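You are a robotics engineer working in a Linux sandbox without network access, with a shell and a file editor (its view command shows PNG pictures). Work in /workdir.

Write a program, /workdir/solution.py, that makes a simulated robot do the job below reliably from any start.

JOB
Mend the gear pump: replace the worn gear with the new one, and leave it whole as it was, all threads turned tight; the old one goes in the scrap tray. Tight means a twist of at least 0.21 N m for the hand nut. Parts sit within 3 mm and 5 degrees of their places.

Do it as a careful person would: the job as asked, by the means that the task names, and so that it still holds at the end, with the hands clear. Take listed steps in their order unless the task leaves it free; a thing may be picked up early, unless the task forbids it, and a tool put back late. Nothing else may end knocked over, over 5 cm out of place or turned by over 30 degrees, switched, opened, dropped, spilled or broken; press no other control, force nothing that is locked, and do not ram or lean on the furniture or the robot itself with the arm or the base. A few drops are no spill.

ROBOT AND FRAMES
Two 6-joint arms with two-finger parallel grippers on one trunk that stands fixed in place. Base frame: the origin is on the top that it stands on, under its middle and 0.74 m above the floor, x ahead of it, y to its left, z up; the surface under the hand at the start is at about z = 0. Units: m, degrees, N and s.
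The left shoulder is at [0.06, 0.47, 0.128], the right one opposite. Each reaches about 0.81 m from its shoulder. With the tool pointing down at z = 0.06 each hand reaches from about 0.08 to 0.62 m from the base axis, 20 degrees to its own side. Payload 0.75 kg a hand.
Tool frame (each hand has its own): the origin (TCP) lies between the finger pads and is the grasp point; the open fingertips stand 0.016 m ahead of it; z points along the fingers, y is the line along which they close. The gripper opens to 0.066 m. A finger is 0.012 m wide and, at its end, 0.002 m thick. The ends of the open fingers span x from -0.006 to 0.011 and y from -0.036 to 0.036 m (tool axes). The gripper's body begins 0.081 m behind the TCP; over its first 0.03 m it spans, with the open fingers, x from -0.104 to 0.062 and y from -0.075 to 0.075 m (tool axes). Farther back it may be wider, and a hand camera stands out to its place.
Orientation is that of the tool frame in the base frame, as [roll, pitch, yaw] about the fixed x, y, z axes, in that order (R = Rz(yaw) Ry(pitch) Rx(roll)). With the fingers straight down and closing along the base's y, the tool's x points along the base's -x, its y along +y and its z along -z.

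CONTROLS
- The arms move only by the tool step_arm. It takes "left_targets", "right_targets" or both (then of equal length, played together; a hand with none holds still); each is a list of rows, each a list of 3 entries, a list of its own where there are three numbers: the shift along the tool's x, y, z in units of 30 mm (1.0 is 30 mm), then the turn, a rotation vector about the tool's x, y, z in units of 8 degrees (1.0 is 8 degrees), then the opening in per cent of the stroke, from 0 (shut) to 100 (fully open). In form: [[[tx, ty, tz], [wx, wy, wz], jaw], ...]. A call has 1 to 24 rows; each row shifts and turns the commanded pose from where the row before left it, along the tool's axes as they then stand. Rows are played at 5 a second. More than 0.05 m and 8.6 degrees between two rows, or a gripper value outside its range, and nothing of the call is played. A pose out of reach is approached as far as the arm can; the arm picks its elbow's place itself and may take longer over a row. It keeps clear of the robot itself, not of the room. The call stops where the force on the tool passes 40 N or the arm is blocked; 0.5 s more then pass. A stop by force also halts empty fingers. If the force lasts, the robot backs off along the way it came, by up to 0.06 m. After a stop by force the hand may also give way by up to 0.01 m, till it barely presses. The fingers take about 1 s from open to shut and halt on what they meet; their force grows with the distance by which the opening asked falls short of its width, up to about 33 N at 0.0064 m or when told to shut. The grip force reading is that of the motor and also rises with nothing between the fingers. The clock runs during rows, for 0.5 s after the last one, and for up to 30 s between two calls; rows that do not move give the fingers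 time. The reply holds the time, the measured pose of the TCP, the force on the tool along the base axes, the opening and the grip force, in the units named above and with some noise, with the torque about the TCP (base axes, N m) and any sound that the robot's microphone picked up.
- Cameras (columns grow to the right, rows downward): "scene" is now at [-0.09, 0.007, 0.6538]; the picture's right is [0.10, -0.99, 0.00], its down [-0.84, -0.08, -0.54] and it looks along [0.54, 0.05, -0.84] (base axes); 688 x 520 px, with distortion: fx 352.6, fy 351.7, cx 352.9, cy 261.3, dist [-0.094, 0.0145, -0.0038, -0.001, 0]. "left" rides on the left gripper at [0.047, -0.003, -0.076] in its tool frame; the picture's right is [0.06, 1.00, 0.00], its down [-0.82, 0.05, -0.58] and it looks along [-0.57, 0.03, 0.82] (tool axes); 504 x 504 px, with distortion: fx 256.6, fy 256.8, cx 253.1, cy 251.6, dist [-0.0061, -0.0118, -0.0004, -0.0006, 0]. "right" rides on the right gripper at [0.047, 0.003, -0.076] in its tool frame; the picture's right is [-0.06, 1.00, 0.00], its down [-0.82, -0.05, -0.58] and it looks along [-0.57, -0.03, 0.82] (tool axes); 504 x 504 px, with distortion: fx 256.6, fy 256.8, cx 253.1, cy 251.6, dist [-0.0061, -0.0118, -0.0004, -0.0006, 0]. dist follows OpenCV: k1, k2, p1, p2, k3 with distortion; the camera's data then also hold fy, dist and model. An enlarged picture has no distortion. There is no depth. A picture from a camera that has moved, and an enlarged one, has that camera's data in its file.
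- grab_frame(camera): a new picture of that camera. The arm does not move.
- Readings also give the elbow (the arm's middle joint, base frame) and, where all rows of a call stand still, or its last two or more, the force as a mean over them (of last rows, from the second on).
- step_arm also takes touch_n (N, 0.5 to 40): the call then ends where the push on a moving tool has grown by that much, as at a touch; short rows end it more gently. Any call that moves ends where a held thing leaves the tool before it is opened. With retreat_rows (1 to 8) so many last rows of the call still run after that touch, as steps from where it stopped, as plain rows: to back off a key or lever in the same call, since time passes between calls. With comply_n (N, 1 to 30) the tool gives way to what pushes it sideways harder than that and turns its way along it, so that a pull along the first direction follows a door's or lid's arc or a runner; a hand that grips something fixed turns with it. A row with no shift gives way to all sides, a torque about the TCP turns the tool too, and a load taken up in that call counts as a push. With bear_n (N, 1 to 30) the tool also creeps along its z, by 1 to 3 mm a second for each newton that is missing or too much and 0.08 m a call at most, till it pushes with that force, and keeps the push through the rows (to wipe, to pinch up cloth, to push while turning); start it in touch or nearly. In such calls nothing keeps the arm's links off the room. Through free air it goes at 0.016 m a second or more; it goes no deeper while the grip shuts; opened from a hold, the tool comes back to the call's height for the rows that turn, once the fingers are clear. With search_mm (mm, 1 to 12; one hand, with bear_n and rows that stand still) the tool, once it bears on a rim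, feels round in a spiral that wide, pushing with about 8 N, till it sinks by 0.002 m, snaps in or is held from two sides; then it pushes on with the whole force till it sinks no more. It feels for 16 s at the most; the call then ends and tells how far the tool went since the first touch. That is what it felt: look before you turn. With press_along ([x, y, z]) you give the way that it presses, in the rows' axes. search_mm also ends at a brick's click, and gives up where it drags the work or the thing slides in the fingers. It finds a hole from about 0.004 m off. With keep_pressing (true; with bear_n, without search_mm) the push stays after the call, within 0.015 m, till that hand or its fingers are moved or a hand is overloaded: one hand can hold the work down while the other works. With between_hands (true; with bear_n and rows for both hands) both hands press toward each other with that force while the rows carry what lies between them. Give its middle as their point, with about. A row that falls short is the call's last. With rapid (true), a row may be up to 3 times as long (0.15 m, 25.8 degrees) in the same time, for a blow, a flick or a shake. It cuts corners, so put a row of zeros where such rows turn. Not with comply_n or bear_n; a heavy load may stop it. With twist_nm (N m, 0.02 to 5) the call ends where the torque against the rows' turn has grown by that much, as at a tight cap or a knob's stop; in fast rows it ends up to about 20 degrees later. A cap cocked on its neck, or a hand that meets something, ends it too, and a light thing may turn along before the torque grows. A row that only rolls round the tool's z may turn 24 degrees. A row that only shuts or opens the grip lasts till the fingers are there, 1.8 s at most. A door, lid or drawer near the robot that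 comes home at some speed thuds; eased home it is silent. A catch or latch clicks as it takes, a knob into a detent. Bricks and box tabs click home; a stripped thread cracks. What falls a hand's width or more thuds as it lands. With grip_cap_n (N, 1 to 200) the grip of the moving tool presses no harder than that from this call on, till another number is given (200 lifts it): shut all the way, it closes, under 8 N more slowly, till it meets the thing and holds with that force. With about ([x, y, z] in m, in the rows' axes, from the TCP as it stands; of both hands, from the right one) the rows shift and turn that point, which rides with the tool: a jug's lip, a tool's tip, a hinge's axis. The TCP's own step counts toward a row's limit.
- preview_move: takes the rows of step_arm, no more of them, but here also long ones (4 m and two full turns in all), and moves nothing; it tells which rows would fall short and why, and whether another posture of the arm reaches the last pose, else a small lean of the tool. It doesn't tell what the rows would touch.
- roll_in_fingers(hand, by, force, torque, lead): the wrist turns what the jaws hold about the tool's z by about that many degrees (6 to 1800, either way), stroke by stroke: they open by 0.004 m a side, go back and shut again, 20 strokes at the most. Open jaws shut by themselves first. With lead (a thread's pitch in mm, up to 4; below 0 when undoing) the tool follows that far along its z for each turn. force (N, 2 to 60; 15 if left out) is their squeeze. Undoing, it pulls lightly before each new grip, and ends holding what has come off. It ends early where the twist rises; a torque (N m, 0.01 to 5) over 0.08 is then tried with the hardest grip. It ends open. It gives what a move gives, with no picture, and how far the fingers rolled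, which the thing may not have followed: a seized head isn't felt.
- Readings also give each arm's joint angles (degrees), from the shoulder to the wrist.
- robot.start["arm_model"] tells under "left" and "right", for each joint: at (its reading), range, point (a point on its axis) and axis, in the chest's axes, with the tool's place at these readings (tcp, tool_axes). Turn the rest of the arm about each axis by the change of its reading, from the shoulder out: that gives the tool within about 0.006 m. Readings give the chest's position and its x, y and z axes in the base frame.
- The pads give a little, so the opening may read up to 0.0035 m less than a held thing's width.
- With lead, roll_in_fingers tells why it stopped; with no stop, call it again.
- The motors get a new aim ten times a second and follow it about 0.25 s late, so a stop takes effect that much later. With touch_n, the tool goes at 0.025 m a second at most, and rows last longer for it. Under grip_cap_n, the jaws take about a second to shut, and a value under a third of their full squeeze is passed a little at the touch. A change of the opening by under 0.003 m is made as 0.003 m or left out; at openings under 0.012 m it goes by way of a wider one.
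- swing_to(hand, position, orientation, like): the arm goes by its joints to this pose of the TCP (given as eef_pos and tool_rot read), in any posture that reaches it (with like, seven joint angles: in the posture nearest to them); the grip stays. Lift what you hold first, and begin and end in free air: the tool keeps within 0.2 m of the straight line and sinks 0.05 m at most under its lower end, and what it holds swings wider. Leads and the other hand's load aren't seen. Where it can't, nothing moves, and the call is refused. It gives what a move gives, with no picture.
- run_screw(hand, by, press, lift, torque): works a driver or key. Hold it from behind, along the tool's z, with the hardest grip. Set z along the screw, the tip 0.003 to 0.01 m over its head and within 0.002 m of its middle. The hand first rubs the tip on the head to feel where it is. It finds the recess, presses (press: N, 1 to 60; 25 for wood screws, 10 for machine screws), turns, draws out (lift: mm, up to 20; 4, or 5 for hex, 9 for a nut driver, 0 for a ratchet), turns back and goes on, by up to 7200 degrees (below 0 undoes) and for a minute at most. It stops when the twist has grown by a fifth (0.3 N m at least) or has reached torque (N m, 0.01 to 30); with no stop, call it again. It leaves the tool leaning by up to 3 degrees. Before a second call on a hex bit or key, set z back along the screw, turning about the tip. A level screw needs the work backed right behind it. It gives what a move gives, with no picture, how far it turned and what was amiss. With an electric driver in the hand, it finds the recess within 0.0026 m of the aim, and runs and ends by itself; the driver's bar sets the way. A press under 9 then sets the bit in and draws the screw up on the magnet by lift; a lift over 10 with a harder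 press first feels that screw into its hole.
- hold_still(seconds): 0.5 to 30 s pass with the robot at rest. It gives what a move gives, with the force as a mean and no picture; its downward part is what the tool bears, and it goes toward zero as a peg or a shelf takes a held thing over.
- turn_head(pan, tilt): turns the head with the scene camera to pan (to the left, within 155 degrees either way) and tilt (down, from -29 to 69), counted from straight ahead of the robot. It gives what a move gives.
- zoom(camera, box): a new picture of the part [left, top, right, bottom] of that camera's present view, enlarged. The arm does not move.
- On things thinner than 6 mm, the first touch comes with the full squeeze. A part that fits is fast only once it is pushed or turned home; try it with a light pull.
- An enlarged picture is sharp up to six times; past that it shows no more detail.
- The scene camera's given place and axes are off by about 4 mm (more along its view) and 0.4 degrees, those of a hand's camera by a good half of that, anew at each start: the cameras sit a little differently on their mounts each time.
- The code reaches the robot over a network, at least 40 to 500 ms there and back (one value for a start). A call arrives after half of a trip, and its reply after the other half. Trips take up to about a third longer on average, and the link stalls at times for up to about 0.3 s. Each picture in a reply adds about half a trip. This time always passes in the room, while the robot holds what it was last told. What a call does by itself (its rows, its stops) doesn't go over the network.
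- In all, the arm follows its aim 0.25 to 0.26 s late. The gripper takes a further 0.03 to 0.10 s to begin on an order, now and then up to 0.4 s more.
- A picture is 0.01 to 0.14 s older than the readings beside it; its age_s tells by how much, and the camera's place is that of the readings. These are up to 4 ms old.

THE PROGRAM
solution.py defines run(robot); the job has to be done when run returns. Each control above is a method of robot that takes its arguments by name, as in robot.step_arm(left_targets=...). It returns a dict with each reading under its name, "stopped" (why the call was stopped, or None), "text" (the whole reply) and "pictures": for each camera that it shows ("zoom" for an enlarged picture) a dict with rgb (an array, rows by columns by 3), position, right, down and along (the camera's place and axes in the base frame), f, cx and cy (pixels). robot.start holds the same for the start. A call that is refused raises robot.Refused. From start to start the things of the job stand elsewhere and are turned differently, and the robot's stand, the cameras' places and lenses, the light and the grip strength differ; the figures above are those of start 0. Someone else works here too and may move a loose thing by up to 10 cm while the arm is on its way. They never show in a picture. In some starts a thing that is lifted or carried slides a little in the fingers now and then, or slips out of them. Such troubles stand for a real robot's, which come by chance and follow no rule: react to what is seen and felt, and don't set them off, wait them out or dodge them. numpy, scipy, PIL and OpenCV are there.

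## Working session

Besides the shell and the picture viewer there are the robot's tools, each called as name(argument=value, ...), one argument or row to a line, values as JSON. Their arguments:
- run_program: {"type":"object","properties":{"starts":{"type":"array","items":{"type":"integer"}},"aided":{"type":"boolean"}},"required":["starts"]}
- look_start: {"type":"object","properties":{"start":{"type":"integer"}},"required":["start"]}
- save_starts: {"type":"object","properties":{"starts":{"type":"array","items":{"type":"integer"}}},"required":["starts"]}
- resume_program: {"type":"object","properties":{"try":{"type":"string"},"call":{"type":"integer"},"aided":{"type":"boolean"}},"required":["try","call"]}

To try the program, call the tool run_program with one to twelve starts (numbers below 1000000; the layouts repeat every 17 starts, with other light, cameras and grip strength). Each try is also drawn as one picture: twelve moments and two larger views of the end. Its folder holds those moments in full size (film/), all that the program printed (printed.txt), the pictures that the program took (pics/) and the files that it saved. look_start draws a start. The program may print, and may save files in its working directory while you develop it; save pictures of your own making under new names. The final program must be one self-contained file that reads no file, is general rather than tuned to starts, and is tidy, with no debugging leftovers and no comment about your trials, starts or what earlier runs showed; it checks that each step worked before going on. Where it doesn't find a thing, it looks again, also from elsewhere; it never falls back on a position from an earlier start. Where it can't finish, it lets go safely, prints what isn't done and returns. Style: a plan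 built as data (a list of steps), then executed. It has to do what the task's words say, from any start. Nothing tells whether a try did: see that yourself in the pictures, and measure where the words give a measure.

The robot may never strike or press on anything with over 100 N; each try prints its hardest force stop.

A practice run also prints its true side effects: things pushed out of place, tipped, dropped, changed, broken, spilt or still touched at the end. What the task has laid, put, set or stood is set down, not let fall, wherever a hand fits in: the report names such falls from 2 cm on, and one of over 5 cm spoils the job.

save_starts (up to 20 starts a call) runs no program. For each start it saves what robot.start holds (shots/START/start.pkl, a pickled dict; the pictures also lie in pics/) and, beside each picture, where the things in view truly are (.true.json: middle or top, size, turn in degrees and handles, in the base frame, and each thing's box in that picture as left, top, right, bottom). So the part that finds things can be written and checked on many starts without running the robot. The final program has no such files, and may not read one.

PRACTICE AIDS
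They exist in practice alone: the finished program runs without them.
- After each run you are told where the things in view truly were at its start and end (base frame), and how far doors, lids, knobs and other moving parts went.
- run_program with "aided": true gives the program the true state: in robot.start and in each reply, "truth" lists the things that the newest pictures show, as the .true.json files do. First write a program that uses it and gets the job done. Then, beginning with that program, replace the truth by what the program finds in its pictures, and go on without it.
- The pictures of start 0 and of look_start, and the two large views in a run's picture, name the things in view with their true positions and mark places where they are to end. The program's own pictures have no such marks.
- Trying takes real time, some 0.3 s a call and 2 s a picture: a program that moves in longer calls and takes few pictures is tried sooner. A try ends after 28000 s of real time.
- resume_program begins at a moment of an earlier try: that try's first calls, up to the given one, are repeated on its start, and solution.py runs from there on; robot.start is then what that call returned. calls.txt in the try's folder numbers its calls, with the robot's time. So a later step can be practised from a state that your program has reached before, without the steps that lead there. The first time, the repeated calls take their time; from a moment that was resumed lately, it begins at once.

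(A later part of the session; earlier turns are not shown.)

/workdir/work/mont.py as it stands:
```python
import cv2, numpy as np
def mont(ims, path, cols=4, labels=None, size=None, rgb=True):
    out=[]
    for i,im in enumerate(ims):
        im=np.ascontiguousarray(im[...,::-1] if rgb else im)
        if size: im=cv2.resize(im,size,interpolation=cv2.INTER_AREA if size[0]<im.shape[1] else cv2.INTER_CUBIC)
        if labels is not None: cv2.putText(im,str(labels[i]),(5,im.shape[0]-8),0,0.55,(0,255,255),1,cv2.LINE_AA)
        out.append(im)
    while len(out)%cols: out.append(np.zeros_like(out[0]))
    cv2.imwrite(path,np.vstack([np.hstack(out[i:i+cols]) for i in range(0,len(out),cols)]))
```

```bash
cd /workdir; cat src/60_bench.py
```

```text
# ----------------------------------------------------------------------------
# The bench: what is known of the things, and the ways to look for them
# ----------------------------------------------------------------------------

EASY_YAW = 75 * DEG  # here the gripper's long back points away from the leaflet
LEAFLET_LEAN = 0.3


class Bench:
    def __init__(self, robot, arm):
        self.robot, self.arm = robot, arm
        self.eye = HandCamera(robot, arm)
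        self.scene = View(robot.start['pictures']['scene'])
        self.things = loose_things()
        self.pump = None
        self.leaflet_gap = None  # over the area: how far it is to the foot of the leaflet
        self.held = None
        self.grip = None  # the held thing's pose in the tool's frame

    def solids(self, but=None):
        """The shape and pose of all that is known."""
        if self.held:
            self.held.pose = self.arm.pose @ self.grip
        return [(thing.shape, thing.pose) for thing in self.things.values()
                if thing is not but and thing.pose is not None] + [(PUMP, self.pump)] * (but is not PUMP)

    def hiding(self, view, but):
        return [(shape, inv(view.pose) @ pose) for shape, pose in self.solids(but)]

    def room_for(self, tool, jaw, but):
        """How far the hand stays from all that is known."""
        robot = [(ROBOT_POST, np.eye(4)), (ARM_FOOT, shift(*self.arm.pivots[0, :2]))]
        hand = apply(tool, hand_points(jaw))
        leaflet = value_at(self.leaflet_gap, hand) + LEAFLET_LEAN * hand[:, 2] - 10 * MM
        return min(clearance(hand, self.solids(but) + robot), leaflet.min())

    def in_pump(self, thing):
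        """Whether the thing is on its studs or in its pocket, or right over them."""
        return (thing.home is not None and thing.pose is not None
                and norm((self.pump @ thing.home - thing.pose)[:2, 3]) < 6 * MM)

    def raised(self, thing):
        return (thing.pose - self.pump @ thing.home)[2, 3]

    def is_seated(self, thing):
        """Whether the thing rests in its place; a nut, on its thread."""
        return (self.in_pump(thing) and tilt_of(thing.pose) < 3 * DEG
                and self.raised(thing) < 1.5 * MM + THREAD * (thing.shape is NUT))

    def is_aside(self, thing):
        under = corners_of(thing.shape, thing.pose) * [1, 1, 0]
        return clearance(under, [(PUMP[:1], self.pump)]) > 0

    def is_in_tray(self, thing):
        tray = self.things['tray']
        return tray.pose is not None and (np.abs((inv(tray.pose) @ thing.pose)[:2, 3]) < tray.shape[0].core).all()

    def travel(self, tool):
        """Takes the tool there, high enough for what it holds to pass over the pump."""
        lowest = apply(self.arm.pose, [0, 0, TIP])[2]
        if self.held:
            lowest = min(lowest, corners_of(self.held.shape, self.arm.pose @ self.grip)[:, 2].min())
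        near = norm((tool - self.arm.pose)[:2, 3]) < 12 * MM and abs(self.arm.aim(tool)[2]) < 20 * DEG
        self.arm.travel(tool, 0 if near else STUD_TOP + 18 * MM + self.arm.pose[2, 3] - lowest)

    def best_grasp(self, thing, pose):
        """The tool's pose on a thing that lies so, by room for the hand and ease for the wrist."""
        def cost(tool):
            room = min(self.room_for(tool, thing.jaw, thing), 6 * MM) / MM
            return (wrap(yaw_of(tool) - EASY_YAW) / (60 * DEG)) ** 2 - room

        for tool in sorted((thing.grasp(pose, yaw) for yaw in np.arange(0, 360, 15) * DEG), key=cost):
            if self.arm.reaches(tool):
                return tool
        raise Trouble('a thing is out of reach')

    # Pictures of the whole area

    def face_the_work(self):
        way = np.r_[AREA.mean((0, 1)), 0] - self.scene.pose[:3, 3]
        self.robot.turn_head(pan=np.arctan2(way[1], way[0]) / DEG, tilt=np.arctan2(-way[2], norm(way[:2])) / DEG)
        self.scene = View(self.robot.grab_frame(camera='scene')['pictures']['scene'])
        self.scene.mat = mat_tint(self.scene)
        paper = ndimage.binary_closing(PAPER.likeness(tints_over(self.scene, 0)) > 0.4, iterations=2)
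        labels = ndimage.label(paper)[0]
        sheet = labels == np.bincount(labels[paper], minlength=2)[1:].argmax() + 1
        sheet = covered(AREA[sheet]) if sheet.sum() > 1200 else AREA[..., 0] > AREA[..., 0].max() - CELL
        self.leaflet_gap = (ndimage.distance_transform_edt(~sheet) - ndimage.distance_transform_edt(sheet)) * CELL

    def overview(self):
        box = box_around(self.scene, lifted(AREA[15:-45:20, 30:-20:20].reshape(-1, 2), 0), 0, 0.2)
        return View(self.robot.zoom(camera='scene', box=box)['pictures']['zoom'], self.scene.mat)

    def lookouts(self, near):
        """Pictures of the area from one place after another."""
        yield self.overview()
        for aside in [(0, 0), (0.07, 0.1), (0.07, -0.1), (-0.1, -0.1), (0, 0.18)]:
            tool = downward((*near + aside, 0.22), np.pi / 2)
            if self.arm.reaches(tool) and value_at(self.leaflet_gap, tool[None, :3, 3])[0] > 0.06:
                self.travel(tool)
                view = self.eye.look()
                view.mat = mat_tint(view)
                yield view
                yield self.overview()

    def spot_on(self, bare, thing):
        """The bare place nearest to the pump, on its near side, that has room for a thing and the fingers."""
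        room = ndimage.distance_transform_edt(np.pad(bare, 1))[1:-1, 1:-1] * CELL
        places = AREA[::2, ::2].reshape(-1, 2)
        places = places[(places[:, 0] < self.pump[0, 3] + 0.03) & (norm(places - self.arm.pivots[0, :2]) > 0.2)]
        options = []
        for yaw in np.array([90, 60, 120, 30, 150] if thing.is_plate else [90]) * DEG:
            least = value_at(room, places[:, None] + apply(turn(z=yaw), thing.footprint())[:, :2]).min(1)
            cost = norm(places - self.pump[:2, 3]) - 8 * np.minimum(least, 20 * MM) + 0.02 * abs(yaw - np.pi / 2)
            options += [(cost[n], *places[n], yaw) for n in np.flatnonzero(least > 5 * MM)]
        for _, x, y, yaw in sorted(options):
            tool = thing.grasp(level((x, y, 0), yaw), yaw)
            if self.room_for(tool, thing.jaw, thing) > 10 * MM and self.arm.reaches(tool):
                return level((x, y, 0), yaw)

    def free_spot(self, thing):
        """A pose on the bare mat for a thing, which leaves room for the plates that are still to come off."""
        bare = ndimage.median_filter(MAT.likeness(tints_over(self.overview(), 0)), 3) > 0.25
        for shape, pose in self.solids(thing):
            bare &= ~covered(corners_of(shape, pose))
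        plates = [other for other in self.things.values() if other.is_plate and self.in_pump(other)]
        for plate in [] if thing.is_plate else plates:
            spot = self.spot_on(bare, plate)
            if spot is not None:
                bare &= ~covered(apply(spot, plate.footprint()))
        spot = self.spot_on(bare, thing)
        if spot is None:
            raise Trouble('there is no free place on the mat')
        return spot

    # The pump

    def whole_pump(self):
        stack = [Prism(113.5, 53.5, 10, (66, 75)), Prism(113.5, 48, 10, (48, 66), shows=''),
                 Prism(42, 22, 3, (75, 87), shows='')]
        return PUMP + stack + [cylinder(28.6, (75, 92.3), (x, 0)) for x in STUDS]

    def pump_in(self, view):
        """The closed pump's pose, going by its two nuts; None if this picture does not show it."""
        shape, fits = self.whole_pump(), []
        nuts = [place for place, _ in patches(view, BLACK, 0.029, 0.087)[:20]]
        for one, other in combinations(nuts, 2):
            way = (one - other) * np.sign(one[1] - other[1] or 1)
            if abs(norm(way) - (STUDS[0] - STUDS[1]) * MM) < 9 * MM:
                guess = level((*(one + other) / 2, 0), np.arctan2(way[1], way[0]))
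                fits.append(find_shape(view, shape, [guess @ turn(z=k * DEG) for k in (0, -3, 3)], 8 * MM,
                                       spread(8, 0.1, 0.3, 4), reaches=(3, 2, 1.5, 1.5)))
        best = max(fits, key=lambda fit: fit.support * (fit.count > 100), default=None)
        if best and best.support > 0.7 and best.count > 100:
            pose = view.pose @ best.pose
            return level((*pose[:2, 3], 0), yaw_of(pose))

    def first_bearings(self):
        """Looks at the closed pump from above. Tells whether it was there."""
        view = self.eye.look()
        self.eye.mat = mat_tint(view)
        guesses = [self.pump @ turn(z=k * DEG) for k in range(-9, 10, 3)]
        fit = find_shape(view, self.whole_pump(), guesses, 0.04, spread(20, 20, 5, 5),
                         reaches=(8, 8, 5, 5, 3, 2, 1.5))
        if fit.support > 0.8:
            self.eye.adopt(view, self.pump, fit)
        return fit.support > 0.8

    def take_bearings(self):
        """Corrects the arm's readings by a picture of the pump, if enough of it shows."""
        view = self.eye.look(corners_of(PUMP, self.pump))
        fit = fit_edges(view, PUMP, inv(view.pose) @ self.pump, self.eye.doubt(self.pump), self.hiding(view, PUMP))
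        if fit.support > 0.7 and fit.count > 12:
            self.eye.adopt(view, self.pump, fit)

    # Single things, through the hand's camera

    def shows_colour(self, view, thing, pose):
        face = thing.shape[0]
        tints = view.tints_at(apply(pose, lifted(face.rim[0] * 0.62, face.top))[None])[0]
        tints = tints[np.isfinite(tints[:, 0])]
        return len(tints) > 5 and np.percentile(thing.colour.likeness(tints), 70) > 0.3

    def recognise(self, thing, guesses, slack, doubt):
        """Looks for the thing within slack of these poses, and notes its pose if it is there."""
        around = np.vstack([corners_of(thing.shape, guess)[::4] for guess in guesses])
        view = self.eye.look(np.vstack([around + [x, y, 0] for x in (slack, -slack) for y in (slack, -slack)]))
        fit = find_shape(view, thing.shape, guesses, slack, doubt, self.hiding(view, thing), glare=0.7)
        found = fit.support > 0.72 and fit.count > 25 and self.shows_colour(view, thing, view.pose @ fit.pose)
        if found:
            thing.pose = view.pose @ fit.pose
        return found

    def seen_in_pump(self, thing):
        """Measures how far a thing stands over its home; the hand is above it."""
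        self.take_bearings()
        home = self.pump @ thing.home
        for heights in ([max(self.raised(thing), 0)], np.arange(0, thing.entry + 3 * MM, 3 * MM)):
            guesses = [shift(z=z) @ home for z in heights]
            if thing.shape is GEAR:
                guesses = [pose for guess in guesses for pose in thing.turned(guess)]
            if self.recognise(thing, guesses, 2 * MM, spread(0.5, 3, 1.5, 3)):
                return True
        return False

    def seen_near(self, thing, guesses, slack):
        doubt = spread(slack / MM, 4, 1.5, 5)
        return self.recognise(thing, guesses, slack, doubt)

    def seen_again(self, thing):
        return self.seen_in_pump(thing) if self.in_pump(thing) else self.seen_near(thing, [thing.pose], 5 * MM)

    def hover_over(self, thing, pose):
        """Takes the hand to where its camera has a good view of a thing that stands so."""
        if not self.held:
            self.arm.jaw = thing.jaw
        tool = shift(z=thing.height - thing.hold[1] + (0.11 if self.held or thing.shape is TRAY else 0.04)) @ self.best_grasp(thing, pose)
        for _ in range(10):
            if self.room_for(tool, STROKE, self.held) > 10 * MM:
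                return self.travel(tool)
            tool = shift(z=10 * MM) @ tool
        raise Trouble('there is no room for the hand')

    def inspect(self, thing, place, yaw):
        """Looks for a thing that rests on the mat at about this place."""
        pose = level((*place, 0), yaw)
        self.hover_over(thing, pose)
        return self.seen_near(thing, thing.turned(pose), 10 * MM + thing.size / 5)

    def unexplained(self, view, thing, near):
        """The places of patches in this picture that may be the thing, the likeliest first."""
        height = thing.shape[0].top * 0.8
        found = patches(view, thing.colour, thing.size, height)
        found.sort(key=lambda patch: -patch[1] / (1 + (norm(patch[0] - near) / 0.2) ** 2))
        places = np.array([place for place, _ in found]).reshape(-1, 2)
        taken = value_at(self.leaflet_gap, places) < 10 * MM
        for shape, pose in self.solids(thing):
            for solid in shape:
                taken |= solid.hides(apply(inv(pose), lifted(places, height)), (inv(pose) @ view.pose)[:3, 3], 0)
        return [place for place in places[~taken] if norm(place - near) < 0.32
                and self.arm.reaches(downward((*place, 0.06), EASY_YAW))]

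    def locate(self, thing):
        """Ends with the hand over the thing and its pose freshly measured."""
        near, yaw = self.pump[:2, 3], yaw_of(self.pump)
        if self.in_pump(thing):
            self.hover_over(thing, self.pump @ thing.home @ shift(z=min(self.raised(thing), thing.entry)))
            if self.seen_in_pump(thing):
                return
        elif thing.pose is not None:
            near, yaw = thing.pose[:2, 3], yaw_of(thing.pose)
            if self.inspect(thing, near, yaw):
                return
        thing.pose, tried = None, []
        for view in self.lookouts(near):
            for place in self.unexplained(view, thing, near)[:2]:
                if all(norm(place - earlier) > 10 * MM for earlier in tried):
                    tried.append(place)
                    if self.inspect(thing, place, yaw):
                        return
        raise Trouble('a part is nowhere to be seen')

    def check_grip(self):
        """Measures how the held thing sits in the fingers."""
        thing = self.held
        if abs(self.arm.opening - thing.width) > 4 * MM:
            raise Trouble('the fingers hold nothing')
        tool, pivot = self.arm.pose, shift(z=TIP - 4 * MM)
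        slides = [tool @ pivot @ turn(y=pitch * DEG) @ shift(z=z * MM) @ inv(pivot) @ self.grip
                  for pitch in range(-28, 29, 7) for z in (-3, 0, 3, 6)]
        if not (self.recognise(thing, [tool @ self.grip], 3 * MM, spread(1.5, 1, 2 if thing.period else 0.2, 3))
                or self.recognise(thing, slides, 10 * MM, spread(6, 2, 4, 3))):
            raise Trouble('the held part is not where it should be')
        self.grip = inv(self.arm.pose) @ thing.pose
```

```bash
cd /workdir; cat src/70_fitter.py src/90_plan.py; cat work/dev.py; cat mk
```

```text
# ----------------------------------------------------------------------------
# The work. Each step goes on from whatever state it finds, so it can be tried again.
# ----------------------------------------------------------------------------

SNUG, TIGHT = 0.15, 0.4  # N m as read, which includes the wrist's own friction
FREE_PULL = 19  # N: a nut that takes more to lift is still on its thread
OVER_BOSS = 86 * MM


class Fitter:
    def __init__(self, robot):
        self.arm = Arm(robot)
        self.bench = Bench(robot, self.arm)

    # Taking hold and letting go

    def reach_round(self, thing):
        """Brings the open fingers round a thing that has just been located."""
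        arm, bench = self.arm, self.bench
        tool = bench.best_grasp(thing, thing.pose)
        above = shift(z=thing.shape[0].top + 8 * MM - thing.hold[1] if thing.is_plate else 20 * MM)
        arm.jaw = thing.jaw
        if abs(arm.aim(tool)[2]) > 30 * DEG:
            bench.travel(shift(z=30 * MM) @ above @ tool)
        arm.move(above @ tool)
        if not bench.seen_again(thing):
            raise Trouble('a part is no longer where it was')
        tool = thing.grasp(thing.pose, yaw_of(tool))
        arm.settle(above @ tool, (1.5, 9, 2, 3), tries=2)
        arm.move(tool, 8 * MM)
        arm.settle(tool, (0.8, 1.1, 0.8, 1.5), tries=2)

    def close_on(self, thing):
        arm = self.arm
        grip = inv(arm.pose) @ thing.facing(thing.pose, yaw_of(arm.pose))
        arm.queue_rest()
        arm.queue_jaw(0)
        arm.play()
        if abs(arm.opening - thing.width) > 3 * MM:
            raise Trouble('the fingers did not close on the part')
        self.bench.held, self.bench.grip = thing, grip

    def let_go(self, jaw):
        arm, bench = self.arm, self.bench
        bench.solids()
        bench.held, arm.load = None, 0.0
        arm.queue_rest()
        arm.queue_jaw(jaw)
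        arm.play()

    def take(self, thing, unless):
        """Lifts the thing clear, unless it already lies as it should. Tells whether it is held."""
        arm, bench = self.arm, self.bench
        if bench.held is not thing:
            bench.locate(thing)
            if unless(thing):
                return False
            self.reach_round(thing)
            if thing.shape is NUT and bench.in_pump(thing):
                self.unscrew(thing)
            else:
                self.close_on(thing)
        arm.load = thing.weight
        bench.solids()
        if bench.in_pump(thing):
            rise = thing.entry + 12 * MM - bench.raised(thing)
            axis = (bench.pump @ thing.home - thing.pose)[:2, 3].clip(-MM, MM) / 2
            arm.push(shift(*axis, max(rise, 0)) @ arm.pose, 5 * MM)
        else:
            arm.push(shift(z=20 * MM) @ arm.pose, 7 * MM)
        bench.check_grip()
        return True

    def lay_down(self, pose):
        """Sets the held thing down in this pose and rises over it."""
        arm, bench, thing = self.arm, self.bench, self.bench.held
        bench.travel(shift(z=25 * MM) @ pose @ inv(bench.grip))
        bench.check_grip()
        tool = pose @ inv(bench.grip)
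        arm.move(shift(z=12 * MM) @ tool, 7 * MM)
        arm.push(shift(z=-12 * MM) @ tool, 2.5 * MM, touch_n=8)
        self.let_go(min(thing.jaw + 8 * MM, STROKE))
        arm.move(shift(z=thing.height - thing.hold[1] + 30 * MM) @ arm.pose, 15 * MM)
        if not bench.seen_near(thing, [thing.pose], 8 * MM):
            raise Trouble('a part did not stay where it was set down')

    def recover(self):
        """After a trouble: keeps a part that is still held, else opens the fingers and rises."""
        arm, bench, thing = self.arm, self.bench, self.bench.held
        arm.rows = []
        if thing and abs(arm.opening - thing.width) < 4 * MM:
            return
        self.let_go(thing.jaw if thing else max(arm.opening + 6 * MM, arm.jaw))
        arm.push(shift(z=max(0.13 - arm.pose[2, 3], 0)) @ arm.pose, 15 * MM)

    # Nuts

    def regrip(self, nut, way):
        """Grips a nut anew, with the wrist wound back for a stroke that is clockwise if way is 1."""
        arm = self.arm
        place = *(self.bench.pump @ nut.home)[:2, 3], max(nut.pose[2, 3] + nut.hold[1], OVER_BOSS) + TIP
        arm.queue_rest(downward(place, yaw_of(arm.pose)))
        arm.queue_jaw(nut.jaw)
        arm.queue_roll(arm.angles[5] - way * WRIST_END)
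        arm.play()
        arm.settle(downward(place, yaw_of(arm.pose)), (1.5, 1.5, 1, 8), tries=2)
        arm.queue_rest()
        arm.queue_jaw(0)
        arm.queue(shift(z=-1.5 * MM * (way > 0)) @ arm.command)

    def turn_nut(self, nut, angle, pace=None, **options):
        """Turns the gripped nut clockwise and keeps count of its height."""
        arm, bench = self.arm, self.bench
        before = arm.angles[5]
        arm.queue_roll(angle, pace)
        arm.play(**options)
        if abs(arm.opening - nut.width) > 3 * MM:
            raise Trouble('the fingers did not close on the nut')
        height = bench.raised(nut) + (arm.angles[5] - before) / (2 * np.pi) * PITCH
        nut.pose = bench.pump @ nut.home @ shift(z=np.clip(height, 0, THREAD))

    def unscrew(self, nut):
        """Turns a nut between the open fingers until a light pull lifts it."""
        arm, bench = self.arm, self.bench
        for _ in range(11):
            self.regrip(nut, -1)
            self.turn_nut(nut, arm.angles[5] - WRIST_END)
            if bench.raised(nut) > THREAD - PITCH / 2:
                tool = arm.pose
                arm.push(shift(z=4.5 * MM) @ tool, 2 * MM)
                if (arm.pose - tool)[2, 3] > 2.2 * MM and arm.pull < FREE_PULL:
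                    bench.held, bench.grip = nut, inv(tool) @ nut.facing(nut.pose, yaw_of(tool))
                    return
                arm.push(tool)
        raise Trouble('the nut does not come off')

    def tighten(self, nut):
        """Runs a nut down, and turns it in small steps once it resists, until it is tight."""
        arm = self.arm
        for _ in range(11):
            self.regrip(nut, 1)
            torques = [0.0]
            while arm.angles[5] > 10 * DEG - WRIST_END and len(torques) < 60:
                self.turn_nut(nut, (1 if torques[-1] > TIGHT else 2.5) * DEG)
                torques.append(arm.torque)
                if min(torques[-2:]) > TIGHT:
                    return
                if max(torques[-2:]) < SNUG:
                    pace = 15 * DEG if self.bench.raised(nut) < 3 * PITCH else None
                    self.turn_nut(nut, arm.angles[5] + WRIST_END, pace, twist_nm=SNUG)
        raise Trouble('the nut does not get tight')

    def screw_on(self, nut):
        arm, bench = self.arm, self.bench
        self.put_in(nut)
        self.reach_round(nut)
        self.tighten(nut)
        arm.queue_jaw(nut.jaw)
        arm.play()
        arm.move(shift(z=40 * MM) @ arm.pose, 15 * MM)
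        if not bench.seen_in_pump(nut) or bench.raised(nut) > 1.5 * MM:
            raise Trouble('the nut is not down on the cover')

    # The other steps

    def find_pump(self, _):
        arm, bench = self.arm, self.bench
        bench.face_the_work()
        for view in bench.lookouts(AREA.mean((0, 1))):
            bench.pump = bench.pump_in(view)
            if bench.pump is not None:
                arm.jaw = STROKE
                arm.travel(bench.pump @ downward((0, 0, 0.16), np.pi / 2), 0.2)
                if bench.eye.calibrate() and bench.first_bearings():
                    for thing in bench.things.values():
                        thing.pose = None if thing.home is None else bench.pump @ thing.home
                    return
        raise Trouble('the pump is nowhere to be seen')

    def set_aside(self, thing):
        if self.take(thing, unless=self.bench.is_aside):
            self.lay_down(self.bench.free_spot(thing))

    def tell_gears(self, worn):
        """Finds out in which pocket the worn gear is."""
        bench = self.bench
        drive, new = bench.things['drive gear'], bench.things['new gear']
        for yaw in (0, np.pi / 2):
            bench.travel(bench.pump @ downward((0, 0, 0.125), yaw))
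            for pockets in (POCKETS, POCKETS[::-1]):
                for gear, x in zip((drive, worn, new), pockets + pockets[1:]):
                    gear.home = shift(x * MM, 0, 15.3 * MM)
                drive.pose, worn.pose = bench.pump @ drive.home, bench.pump @ worn.home
                if bench.seen_in_pump(worn) and bench.seen_in_pump(drive):
                    return
        raise Trouble('the gears cannot be told apart')

    def scrap(self, gear):
        bench, tray = self.bench, self.bench.things['tray']
        if self.take(gear, unless=bench.is_in_tray):
            bench.locate(tray)
            self.lay_down(level((*tray.pose[:2, 3], TRAY_FLOOR), yaw_of(self.arm.pose)))
            bench.locate(tray)
            if not bench.is_in_tray(gear):
                raise Trouble('the gear is not in the tray')

    def seat_for(self, thing, yaw):
        """The thing's pose in the pump that is turned nearest to yaw; a gear's meshes with the drive gear."""
        bench = self.bench
        seat = bench.pump @ thing.home
        if thing.shape is GEAR:
            seat = seat @ turn(z=thing.period / 2 - yaw_of(inv(bench.pump) @ bench.things['drive gear'].pose))
        return thing.facing(shift(z=THREAD * (thing.shape is NUT)) @ seat, yaw)

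    def lower_to(self, pose):
        """Lowers the held thing to this pose. Tells whether it got there."""
        arm, bench, thing = self.arm, self.bench, self.bench.held
        arm.push(shift(z=-2 * MM) @ pose @ inv(bench.grip), 4 * MM, touch_n=22)
        bench.check_grip()
        return (thing.pose - pose)[2, 3] < 2 * MM and tilt_of(thing.pose) < 4 * DEG

    def put_in(self, thing):
        arm, bench = self.arm, self.bench
        if not self.take(thing, unless=bench.is_seated):
            return
        home = bench.pump @ thing.home
        seat = self.seat_for(thing, yaw_of(home) + np.pi * (thing.shape is GEAR and thing.home[0, 3] > 0))
        bench.travel(shift(z=STUD_TOP + 12 * MM - seat[2, 3]) @ seat @ inv(bench.grip))
        bench.check_grip()
        if thing.shape is not GEAR:
            bench.take_bearings()
        elif not bench.seen_in_pump(bench.things['drive gear']):
            raise Trouble('the drive gear is not to be seen')
        seat = self.seat_for(thing, yaw_of(seat))
        mouth = shift(z=home[2, 3] + thing.entry - seat[2, 3]) @ seat
        arm.move(shift(z=7 * MM) @ mouth @ inv(bench.grip), 12 * MM)
        for aside in np.array([(0, 0), (0, 0), (0.8, 0), (-0.8, 0), (0, 0.8), (0, -0.8)]) * MM:
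            arm.move(shift(*aside, 3 * MM) @ mouth @ inv(bench.grip), 4 * MM)
            bench.take_bearings()
            bench.check_grip()
            arm.settle(shift(*aside, 2.5 * MM) @ mouth @ inv(bench.grip), (0.45, 1.3, 0.6, 0.35),
                       ahead=TIP + thing.hold[1])
            if self.lower_to(shift(*aside, -5 * MM) @ mouth) and self.lower_to(seat):
                break
            arm.push(shift(z=7 * MM) @ mouth @ inv(bench.grip), 5 * MM)
        else:
            raise Trouble('a part does not go in')
        self.let_go(thing.jaw)
        arm.move(shift(z=thing.height - thing.hold[1] + 25 * MM) @ arm.pose, 15 * MM)
        if not (bench.seen_in_pump(thing) and bench.is_seated(thing)):
            raise Trouble('a part is not down in its place')

    def withdraw(self, _):
        self.arm.jaw = STROKE
        self.bench.travel(self.bench.pump @ downward((0, 0, 0.25)))


# ----------------------------------------------------------------------------
# The plan
# ----------------------------------------------------------------------------

PLAN = [
    ('find the pump', Fitter.find_pump, None),
    ('take off the left nut', Fitter.set_aside, 'left nut'),
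    ('take off the right nut', Fitter.set_aside, 'right nut'),
    ('lift off the cover', Fitter.set_aside, 'cover'),
    ('lift off the bearing plate', Fitter.set_aside, 'bearing plate'),
    ('lift off the wear plate', Fitter.set_aside, 'wear plate'),
    ('find the worn gear', Fitter.tell_gears, 'worn gear'),
    ('put the worn gear in the scrap tray', Fitter.scrap, 'worn gear'),
    ('put in the new gear', Fitter.put_in, 'new gear'),
    ('put back the wear plate', Fitter.put_in, 'wear plate'),
    ('put back the bearing plate', Fitter.put_in, 'bearing plate'),
    ('put back the cover', Fitter.put_in, 'cover'),
    ('screw on the left nut', Fitter.screw_on, 'left nut'),
    ('screw on the right nut', Fitter.screw_on, 'right nut'),
    ('go over the left nut again', Fitter.screw_on, 'left nut'),
    ('take the hand away', Fitter.withdraw, None),
]
ATTEMPTS = 5


def carry_out(fitter, step, refusal):
    """Tries a step until it has worked. Tells whether it has."""
    words, action, name = step
    for attempt in range(ATTEMPTS):
        try:
            if attempt:
                fitter.recover()
            action(fitter, fitter.bench.things.get(name))
            return True
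        except (Trouble, refusal) as trouble:
            print(f'{words}: {trouble}')
    return False


def run(robot):
    fitter = Fitter(robot)
    for number, step in enumerate(PLAN):
        if not carry_out(fitter, step, robot.Refused):
            print('Not done:', '; '.join(words for words, _, _ in PLAN[number:]))
            return
    print('The pump is mended.')


# ============================ development wrapper ============================
import pickle, os, time, glob, json, traceback
np.set_printoptions(precision=2, suppress=True, linewidth=170)
def tw(T):
    t=to_twist(T); return np.r_[t[:3]/MM,t[3:]/DEG]
class G: fitter=None; robot=None; f=None; nfit=0; true0=None; t0=time.time(); tag=''; truth=[]
def log(*a):
    G.f.write(' '.join(str(x) for x in a)+'\n'); G.f.flush()
def PP():
    p=G.fitter and G.fitter.bench.pump
    return np.eye(4) if p is None or p is False else p
def show_pose(T):
    T=inv(PP())@T; return '%s yaw %.1f tilt %s'%(T[:3,3]/MM,yaw_of(T)/DEG,T[:2,2]/DEG)
def true_lines(*names):
    for t in G.truth:
        if any(n in t['name'] for n in names) and G.true0 is not None:
            c=np.array(t.get('centre',t.get('top')))-[*G.true0,0]
            if norm(c)<.45: log('        TRUE',t['name'],np.array([c[1],-c[0],c[2]])/MM,'yaw',t['yaw']-90,'tilt',t.get('tilt'),t.get('foot_top_z'))
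class Proxy:
    def __init__(s,robot): s.r=robot; s.start=robot.start; s.Refused=robot.Refused; s.n=0; s.last=robot.start; s.t=robot.start.get('t')
    def __getattr__(s,name):
        fn=getattr(s.r,name)
        def call(**k):
            r=fn(**k); s.n+=1; s.last=r; s.t=r.get('t',s.t)
            if r.get('truth'): G.truth=r['truth']
            o={a:b for a,b in k.items() if 'targets' not in a}
            line='%d %s %s'%(s.n,name,o or '')
            if 'left_targets' in k:
                rows=k['left_targets']; line+=' rows %d d %s w %s jaw %.1f'%(len(rows),np.sum([x[0] for x in rows],0)*30,np.sum([x[1] for x in rows],0)*8,rows[-1][2]*.66)
            if 'left_eef_pos' in r:
                line+='\n      t %.1f (%.0f) F %s M %s open %.1f grip %.1f q5 %.1f'%(r['t'],time.time()-G.t0,np.array(r['left_contact_force']),np.array(r['left_moment']),r['left_opening']*1e3,r['left_grasp_force'],r['left_joint angles'][6])
                if G.fitter:
                    arm=G.fitter.arm; old=dict(arm.__dict__); arm.note(r); line+=' tip '+show_pose(arm.pose@shift(z=TIP)); arm.__dict__.update(old)
                if r.get('stopped'): line+='\n      STOP '+r['stopped']
                if r.get('sound'): line+='\n      SOUND '+str(r['sound'])
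            log(line)
            return r
        return call
_fit_edges=fit_edges
def fit_edges(view,shape,guess,doubt,others=(),**o):
    fit=_fit_edges(view,shape,guess,doubt,others,**o); G.nfit+=1
    name=next((k for k,v in globals().items() if v is shape and k.isupper()),'other')
    log('    fit %d %s sup %.2f n %d %s  off %s'%(G.nfit,name,fit.support,fit.count,show_pose(view.pose@fit.pose),tw(inv(guess)@fit.pose)))
    im=((view.rgb/255)**.8*255).astype(np.uint8)
    for pose,col in ((guess,(255,0,255)),(fit.pose,(0,255,0))):
        p=visible_edges(shape,pose,others)[0]; px=view.project(apply(pose,p))
        for u in px[view.shows(px)][::1 if col[1] else 3]: cv2.circle(im,tuple(int(x) for x in np.rint(u*16)),12,col,-1,cv2.LINE_AA,4)
    cv2.putText(im,'%d %s %.2f c%d'%(G.nfit,name,fit.support,G.robot.n),(4,18),0,.6,(255,255,0),2)
    cv2.imwrite('fit_%04d.jpg'%G.nfit,im[...,::-1],[1,88])
    d={k:v for k,v in view.__dict__.items() if k not in('rgb','blocked')}
    G.fits.append(dict(n=G.nfit,call=G.robot.n,name=name,view=d,blocked=cv2.imencode('.png',view.blocked)[1],guess=guess,doubt=doubt,options=o,pose=fit.pose,pump=PP(),truth=G.truth,
        others=[(next((k for k,v in globals().items() if v is s and k.isupper()),None),p) for s,p in others]))
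    return fit
G.fits=[]
_recognise=Bench.recognise
def recognise(self,thing,*a):
    found=_recognise(self,thing,*a); name=next(k for k,v in self.things.items() if v is thing)
    log('    recognise',name,found); true_lines(name.split()[-1] if 'nut' in name else name); return found
Bench.recognise=recognise
def traced(cls,*names):
    for name in names:
        def make(fn,name):
            def call(self,*a,**k):
                log('  >',name); return fn(self,*a,**k)
            return call
        setattr(cls,name,make(getattr(cls,name),name))
traced(Fitter,*[n for n in Fitter.__dict__ if n[0]!='_' and not any(s[1] is getattr(Fitter,n) for s in PLAN)]); traced(Bench,'locate','inspect','check_grip','free_spot','travel')
def print(*a):
    import builtins; builtins.print(*a); log('PRINT',*a)
def save_state(fitter,number):
    b=fitter.bench; cut=lambda o,*k:{a:v for a,v in o.__dict__.items() if a not in k}
    state=dict(number=number,t=G.robot.t,call=G.robot.n,start=G.start,true0=G.true0,arm=cut(fitter.arm,'robot','reply'),eye=cut(b.eye,'robot','arm','lens'),lens=b.eye.lens.__dict__,
        bench=cut(b,'robot','arm','eye','things','held','scene'),scene=b.scene.__dict__,held=next((k for k,v in b.things.items() if v is b.held),None),things={k:(v.home,v.pose) for k,v in b.things.items()})
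    for k in('lens','scene'): state[k]=dict(state[k],rgb=state[k]['rgb'].astype(np.uint8)[:1,:1],blocked=state[k]['blocked'].shape)
    pickle.dump(state,open('ckpt_%02d.pkl'%number,'wb'))
def load_state(robot):
    states=[pickle.load(open(f,'rb')) for f in sorted(glob.glob('/workdir/runs/*_start%d*/ckpt_*.pkl'%G.start))]
    s=min(states[::-1],key=lambda s:abs(s['t']-robot.start['t'])+50*norm(s['arm']['reading'][:3,3]-robot.start['left_eef_pos']))
    print('resuming at step',s['number'],'t',s['t'],robot.start['t'])
    def new(cls,d): o=cls.__new__(cls); o.__dict__.update(d); return o
    view=lambda d:new(View,dict(d,blocked=np.zeros(d['blocked'],np.uint8)))
    arm=new(Arm,dict(s['arm'],robot=robot)); arm.note(robot.start)
    b=new(Bench,dict(s['bench'],robot=robot,arm=arm,things=loose_things(),scene=view(s['scene']),eye=new(HandCamera,dict(s['eye'],robot=robot,arm=arm,lens=view(s['lens'])))))
    for k,(home,pose) in s['things'].items(): b.things[k].home,b.things[k].pose=home,pose
    b.held=b.things.get(s['held']); G.true0=s['true0']; robot.n=s['call']
    return new(Fitter,dict(arm=arm,bench=b)),s['number']
def steps(fitter,first,last):
    for number in range(first,min(last,len(PLAN))):
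        log('=====',number,PLAN[number][0]); ok=carry_out(fitter,PLAN[number],G.robot.Refused)
        print('step',number,PLAN[number][0],'ok' if ok else 'FAILED','call',G.robot.n,'t',G.robot.t,'real %.0f'%(time.time()-G.t0))
        log('LEADS',(fitter.arm.leads/DEG).ravel())
        if not ok: return False
        if 'left_eef_pos' not in G.robot.last: G.robot.hold_still(seconds=.5)
        save_state(fitter,number+1); print('   checkpoint',number+1,'at call',G.robot.n)
        pickle.dump(G.fits,open('fits.pkl','wb'))
    return True
def run(robot):
    G.f=open('calls.log','a'); G.start=int(os.getcwd().split('_start')[-1].split('_')[0]); G.robot=robot=Proxy(robot); G.t0=time.time()
    for t in robot.start.get('truth',[]):
        if t['name']=='pump cover': G.true0=t['centre'][:2]
    try:
        fitter,first=load_state(robot) if robot.start['t']>1 else (Fitter(robot),0)
        G.fitter=fitter; job(fitter,first)
    except Exception: print(traceback.format_exc())
    finally: pickle.dump(G.fits,open('fits.pkl','wb'))
#!/bin/bash
# mk [job] : build solution.py (with a job: wrapped for development)
cd /workdir
if [ -z "$1" ]; then cat src/*.py > solution.py; else cat src/*.py work/dev.py work/$1.py > solution.py; fi
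python3 -m py_compile solution.py && wc -l solution.py
```

```bash
cd /workdir; ls runs; cat work/lib.py; cat work/log.sh; cat work/fits.py; ls runs/009_start3/pics | tail -20; ls runs/019_start13 | grep -v fit_
```

```text
002_start0
003_start0
004_start3
005_start1
005_start5
006_start5
007_start3
008_start3
009_start3
010_start3
011_start3
012_start3
013_start0
013_start1
013_start2
013_start4
013_start5
013_start6
013_start7
013_start8
014_start0
014_start1
014_start3
014_start8
015_start0
015_start12
015_start3
015_start5
016_start1
016_start12
016_start3
016_start7
017_start1
017_start3
018_start1
018_start10
018_start12
018_start9
019_start11
019_start13
019_start14
019_start15
import glob, sys, pickle
sys.path.insert(0,'/workdir/work')
for f in sorted(glob.glob('/workdir/src/[1-8]*.py')):
    exec(compile(open(f).read(), f, 'exec'))
from mont import mont
np.set_printoptions(precision=2, suppress=True, linewidth=170)
def tw(T):
    t=to_twist(T); return np.r_[t[:3]/MM,t[3:]/DEG]
def draw(view, items, scale=2, others=(), raw=None, gamma=1.0):
    im=view.rgb if raw is None else raw
    im=cv2.resize(((im/255.)**gamma*255).astype(np.uint8),None,fx=scale,fy=scale,interpolation=cv2.INTER_CUBIC)
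    for k,(shape,pose) in enumerate(items):
        p,t,o=visible_edges(shape,pose,others)
        px=view.project(apply(pose,p)); px=px[view.shows(px)]
        for u in (px+0.5)*scale-0.5:
            cv2.circle(im,tuple(np.rint(u*16).astype(int)),16,[(0,255,0),(255,0,255),(255,255,0),(0,255,255),(255,80,0)][k%5],-1,cv2.LINE_AA,4)
    return im
def read_pose(r,h='left'):
    return make_pose(r[h+'_eef_pos'],Rotation.from_euler('xyz',r[h+'_tool_rot'],degrees=True).as_matrix())
def load(d):
    L=pickle.load(open(d+'/log.pkl','rb'))
    for e in L:
        if 'view' in e:
            v=View.__new__(View); v.__dict__.update(e['view']); v.rgb=v.rgb.astype(np.float32); e['view']=v
    return L
def last(k=-1): return sorted(glob.glob('/workdir/runs/*'))[k]
import json
_F={};_J={}
def rundir(run): return glob.glob('/workdir/runs/'+run.replace('_','_start'))[0]
def fit_rec(run,n):
    """(view, record) of a logged fit"""
    d=rundir(run)
    if d not in _F: _F[d]={f['n']:f for f in pickle.load(open(d+'/fits.pkl','rb'))}
    f=_F[d][n]; v=View.__new__(View); v.__dict__.update(f['view'])
    if d not in _J: _J[d]=[(p,json.load(open(p))) for p in sorted(glob.glob(d+'/pics/*.json')) if 'true' not in p]
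    g=[min(_J[d],key=lambda e:abs(e[1]['cx']-v.centre[0])+abs(e[1]['cy']-v.centre[1])+abs(e[1].get('f',e[1].get('fx'))-v.focal[0])+20*norm(np.array(e[1]['position'])-v.pose[:3,3])+.002*abs(int(e[0].split('/')[-1].split('_')[0])-f['call']*1.17))[0][:-5]+'.png']
    v.raw=cv2.imread(g[0])[...,::-1].astype(np.float32); v.rgb=cv2.GaussianBlur(v.raw,(0,0),.7); v.blocked=cv2.imdecode(f['blocked'],0)
    return v,f
def others_of(f): return [(globals()[k],p) for k,p in f['others'] if k]
def show_pose(T,P=np.eye(4)):
    T=inv(P)@T; return '%s yaw %.1f tilt %.1f %s'%(T[:3,3]/MM,yaw_of(T)/DEG,tilt_of(T)/DEG,T[:3,2])
#!/bin/bash
# log.sh RUN_START from to : compact log between steps
d=$(ls -d /workdir/runs/${1/_/_start}* | head -1)
awk -v a=$2 -v b=${3:-99} '/^===== /{on=($2>=a&&$2<=b)} on' $d/calls.log | grep -v "zoom {" | sed 's/step_arm //; s/  */ /g; s/\[ /[/g; s/ \]/]/g' | awk '/^ t /{printf "%s",$0; next} {printf "\n%s",$0}' | sed 's/stopped in row/row/; s/; the commanded.*//' | cut -c1-260; echo
# fits.py run cols size n n n ...   (run may be given anew as an argument containing '_')
import sys,cv2,glob,numpy as np
sys.path.insert(0,'/workdir/work')
a=sys.argv[1:]; cols=int(a[0]); size=int(a[1]); ims=[]
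for x in a[2:]:
    if '_' in x: run=glob.glob('/workdir/runs/'+x.replace('_','_start'))[0]; continue
    lo,_,hi=x.partition('-')
    for n in range(int(lo),int(hi or lo)+1):
        im=cv2.imread(f'{run}/fit_{n:04d}.jpg')
        if im is not None: ims.append(cv2.resize(im,(size,size),interpolation=cv2.INTER_AREA))
while len(ims)%cols: ims.append(np.zeros_like(ims[0]))
cv2.imwrite('/workdir/work/a.png',np.vstack([np.hstack(ims[i:i+cols]) for i in range(0,len(ims),cols)]))
718_zoom.json
718_zoom.png
722_zoom.json
722_zoom.png
723_zoom.json
723_zoom.png
727_zoom.json
727_zoom.png
728_zoom.json
728_zoom.png
731_zoom.json
731_zoom.png
732_zoom.json
732_zoom.png
735_zoom.json
735_zoom.png
736_zoom.json
736_zoom.png
739_scene.json
739_scene.png
calls.log
calls.txt
ckpt_01.pkl
ckpt_02.pkl
ckpt_03.pkl
ckpt_04.pkl
ckpt_05.pkl
ckpt_06.pkl
ckpt_07.pkl
ckpt_08.pkl
ckpt_09.pkl
ckpt_10.pkl
ckpt_11.pkl
ckpt_12.pkl
ckpt_13.pkl
ckpt_14.pkl
ckpt_15.pkl
ckpt_16.pkl
film
film.png
fits.pkl
pics
printed.txt
solution.py
```

```bash
cd /workdir; grep -n "PRINT" runs/018_start*/calls.log runs/019_start*/calls.log runs/01[67]_start*/calls.log | grep -v "ok call\|checkpoint" | cut -c1-200
```

```text
runs/018_start1/calls.log:586:PRINT put in the new gear: a part is no longer where it was
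runs/018_start1/calls.log:627:PRINT put in the new gear: a part is nowhere to be seen
runs/018_start1/calls.log:678:PRINT put in the new gear: a part is nowhere to be seen
runs/018_start1/calls.log:679:PRINT step 8 put in the new gear FAILED call 227 t 402.9 real 970
runs/018_start10/calls.log:541:PRINT put the worn gear in the scrap tray: a part is nowhere to be seen
runs/018_start10/calls.log:587:PRINT put the worn gear in the scrap tray: a part is nowhere to be seen
runs/018_start10/calls.log:633:PRINT put the worn gear in the scrap tray: a part is nowhere to be seen
runs/018_start10/calls.log:634:PRINT step 7 put the worn gear in the scrap tray FAILED call 223 t 369.0 real 930
runs/018_start12/calls.log:493:PRINT put the worn gear in the scrap tray: stopped in row 9 (left hand): the held thing left the tool; the commanded pose is now the measured one
runs/018_start12/calls.log:1261:PRINT screw on the right nut: stopped in row 11 (left hand): the held thing left the tool; the commanded pose is now the measured one
runs/018_start12/calls.log:1358:PRINT go over the left nut again: stopped in row 15 (left hand): the force on the tool passed its limit at 40 N (the readings are from after the stop); the commanded po
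runs/018_start12/calls.log:1401:PRINT go over the left nut again: stopped in row 18 (left hand): the force on the tool passed its limit at 49 N (the readings are from after the stop); the commanded po
runs/018_start12/calls.log:1442:PRINT go over the left nut again: stopped in row 15 (left hand): the held thing left the tool; the commanded pose is now the measured one
runs/018_start12/calls.log:1443:PRINT step 14 go over the left nut again FAILED call 453 t 821.4 real 2334
runs/018_start9/calls.log:1129:PRINT screw on the left nut: stopped in row 14 (left hand): the force on the tool passed its limit at 45 N (the readings are from after the stop); the commanded pose is 
runs/018_start9/calls.log:1174:PRINT screw on the left nut: stopped in row 14 (left hand): the arm was blocked (hand on something outside); the commanded pose is now the measured one
runs/018_start9/calls.log:1215:PRINT screw on the left nut: the fingers did not close on the nut
runs/018_start9/calls.log:1216:PRINT step 12 screw on the left nut FAILED call 391 t 581.0 real 1606
runs/019_start11/calls.log:206:PRINT lift off the cover: stopped in row 7 (left hand): the held thing left the tool; the commanded pose is now the measured one
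runs/019_start11/calls.log:251:PRINT lift off the cover: stopped in row 7 (left hand): the held thing left the tool; the commanded pose is now the measured one
runs/019_start11/calls.log:298:PRINT lift off the cover: stopped in row 7 (left hand): the held thing left the tool; the commanded pose is now the measured one
runs/019_start11/calls.log:299:PRINT step 3 lift off the cover FAILED call 96 t 147.4 real 464
runs/019_start13/calls.log:1245:PRINT screw on the right nut: a part is no longer where it was
runs/019_start13/calls.log:1279:PRINT screw on the right nut: a part is no longer where it was
runs/019_start14/calls.log:110:PRINT take off the left nut: the held part is not where it should be
runs/019_start14/calls.log:525:PRINT put the worn gear in the scrap tray: there is no room for the hand
runs/019_start14/calls.log:538:PRINT put the worn gear in the scrap tray: there is no room for the hand
runs/019_start14/calls.log:551:PRINT put the worn gear in the scrap tray: there is no room for the hand
runs/019_start14/calls.log:552:PRINT step 7 put the worn gear in the scrap tray FAILED call 168 t 303.6 real 792
runs/019_start15/calls.log:639:PRINT put in the new gear: a part is nowhere to be seen
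runs/019_start15/calls.log:698:PRINT put in the new gear: a part is nowhere to be seen
runs/019_start15/calls.log:757:PRINT put in the new gear: a part is nowhere to be seen
runs/019_start15/calls.log:758:PRINT step 8 put in the new gear FAILED call 257 t 400.5 real 1008
runs/016_start1/calls.log:220:PRINT set the right nut aside: stopped in row 5 (left hand): the held thing left the tool; the commanded pose is now the measured one
runs/016_start1/calls.log:264:PRINT set the right nut aside: stopped in row 7 (left hand): the held thing left the tool; the commanded pose is now the measured one
runs/016_start1/calls.log:265:PRINT step 4 set the right nut aside FAILED call 91 t 202.0 real 565
runs/016_start12/calls.log:207:PRINT set the right nut aside: stopped in row 6 (left hand): the held thing left the tool; the commanded pose is now the measured one
runs/016_start12/calls.log:540:PRINT find the worn gear: the gears cannot be told apart
runs/016_start12/calls.log:603:PRINT find the worn gear: the gears cannot be told apart
runs/016_start12/calls.log:604:PRINT step 8 find the worn gear FAILED call 193 t 344.3 real 961
runs/016_start3/calls.log:652:PRINT put in the new gear: the held part is not where it should be
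runs/016_start3/calls.log:719:PRINT put in the new gear: the held part is not where it should be
runs/016_start3/calls.log:720:PRINT step 10 put in the new gear FAILED call 229 t 353.9 real 1007
runs/016_start7/calls.log:666:PRINT put in the new gear: the held part is not where it should be
runs/016_start7/calls.log:741:PRINT put in the new gear: the held part is not where it should be
runs/016_start7/calls.log:742:PRINT step 10 put in the new gear FAILED call 235 t 342.4 real 968
runs/017_start1/calls.log:43:PRINT {'stopped': None, 'text': 'every row is in reach', 'every row is in reach': ''}
runs/017_start1/calls.log:45:PRINT {'stopped': None, 'text': 'left hand would fall short: row 1 (row 1: joint 5 at its end (1 is at the shoulder); short by 0.882 m and 0.0 degrees; no clear posture re
runs/017_start1/calls.log:48:PRINT t: 30.4
runs/017_start1/calls.log:93:PRINT False
runs/017_start1/calls.log:94:PRINT t: 50.0
runs/017_start1/calls.log:143:PRINT False
runs/017_start1/calls.log:160:PRINT t: 83.9
runs/017_start3/calls.log:44:PRINT {'stopped': None, 'text': 'every row is in reach', 'every row is in reach': ''}
runs/017_start3/calls.log:46:PRINT {'stopped': None, 'text': 'left hand would fall short: row 1 (row 1: joint 5 at its end (1 is at the shoulder); short by 0.842 m and 0.0 degrees; no clear posture re
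runs/017_start3/calls.log:49:PRINT t: 27.2
runs/017_start3/calls.log:94:PRINT False
runs/017_start3/calls.log:95:PRINT t: 45.5
runs/017_start3/calls.log:144:PRINT False
runs/017_start3/calls.log:161:PRINT t: 76.3
```

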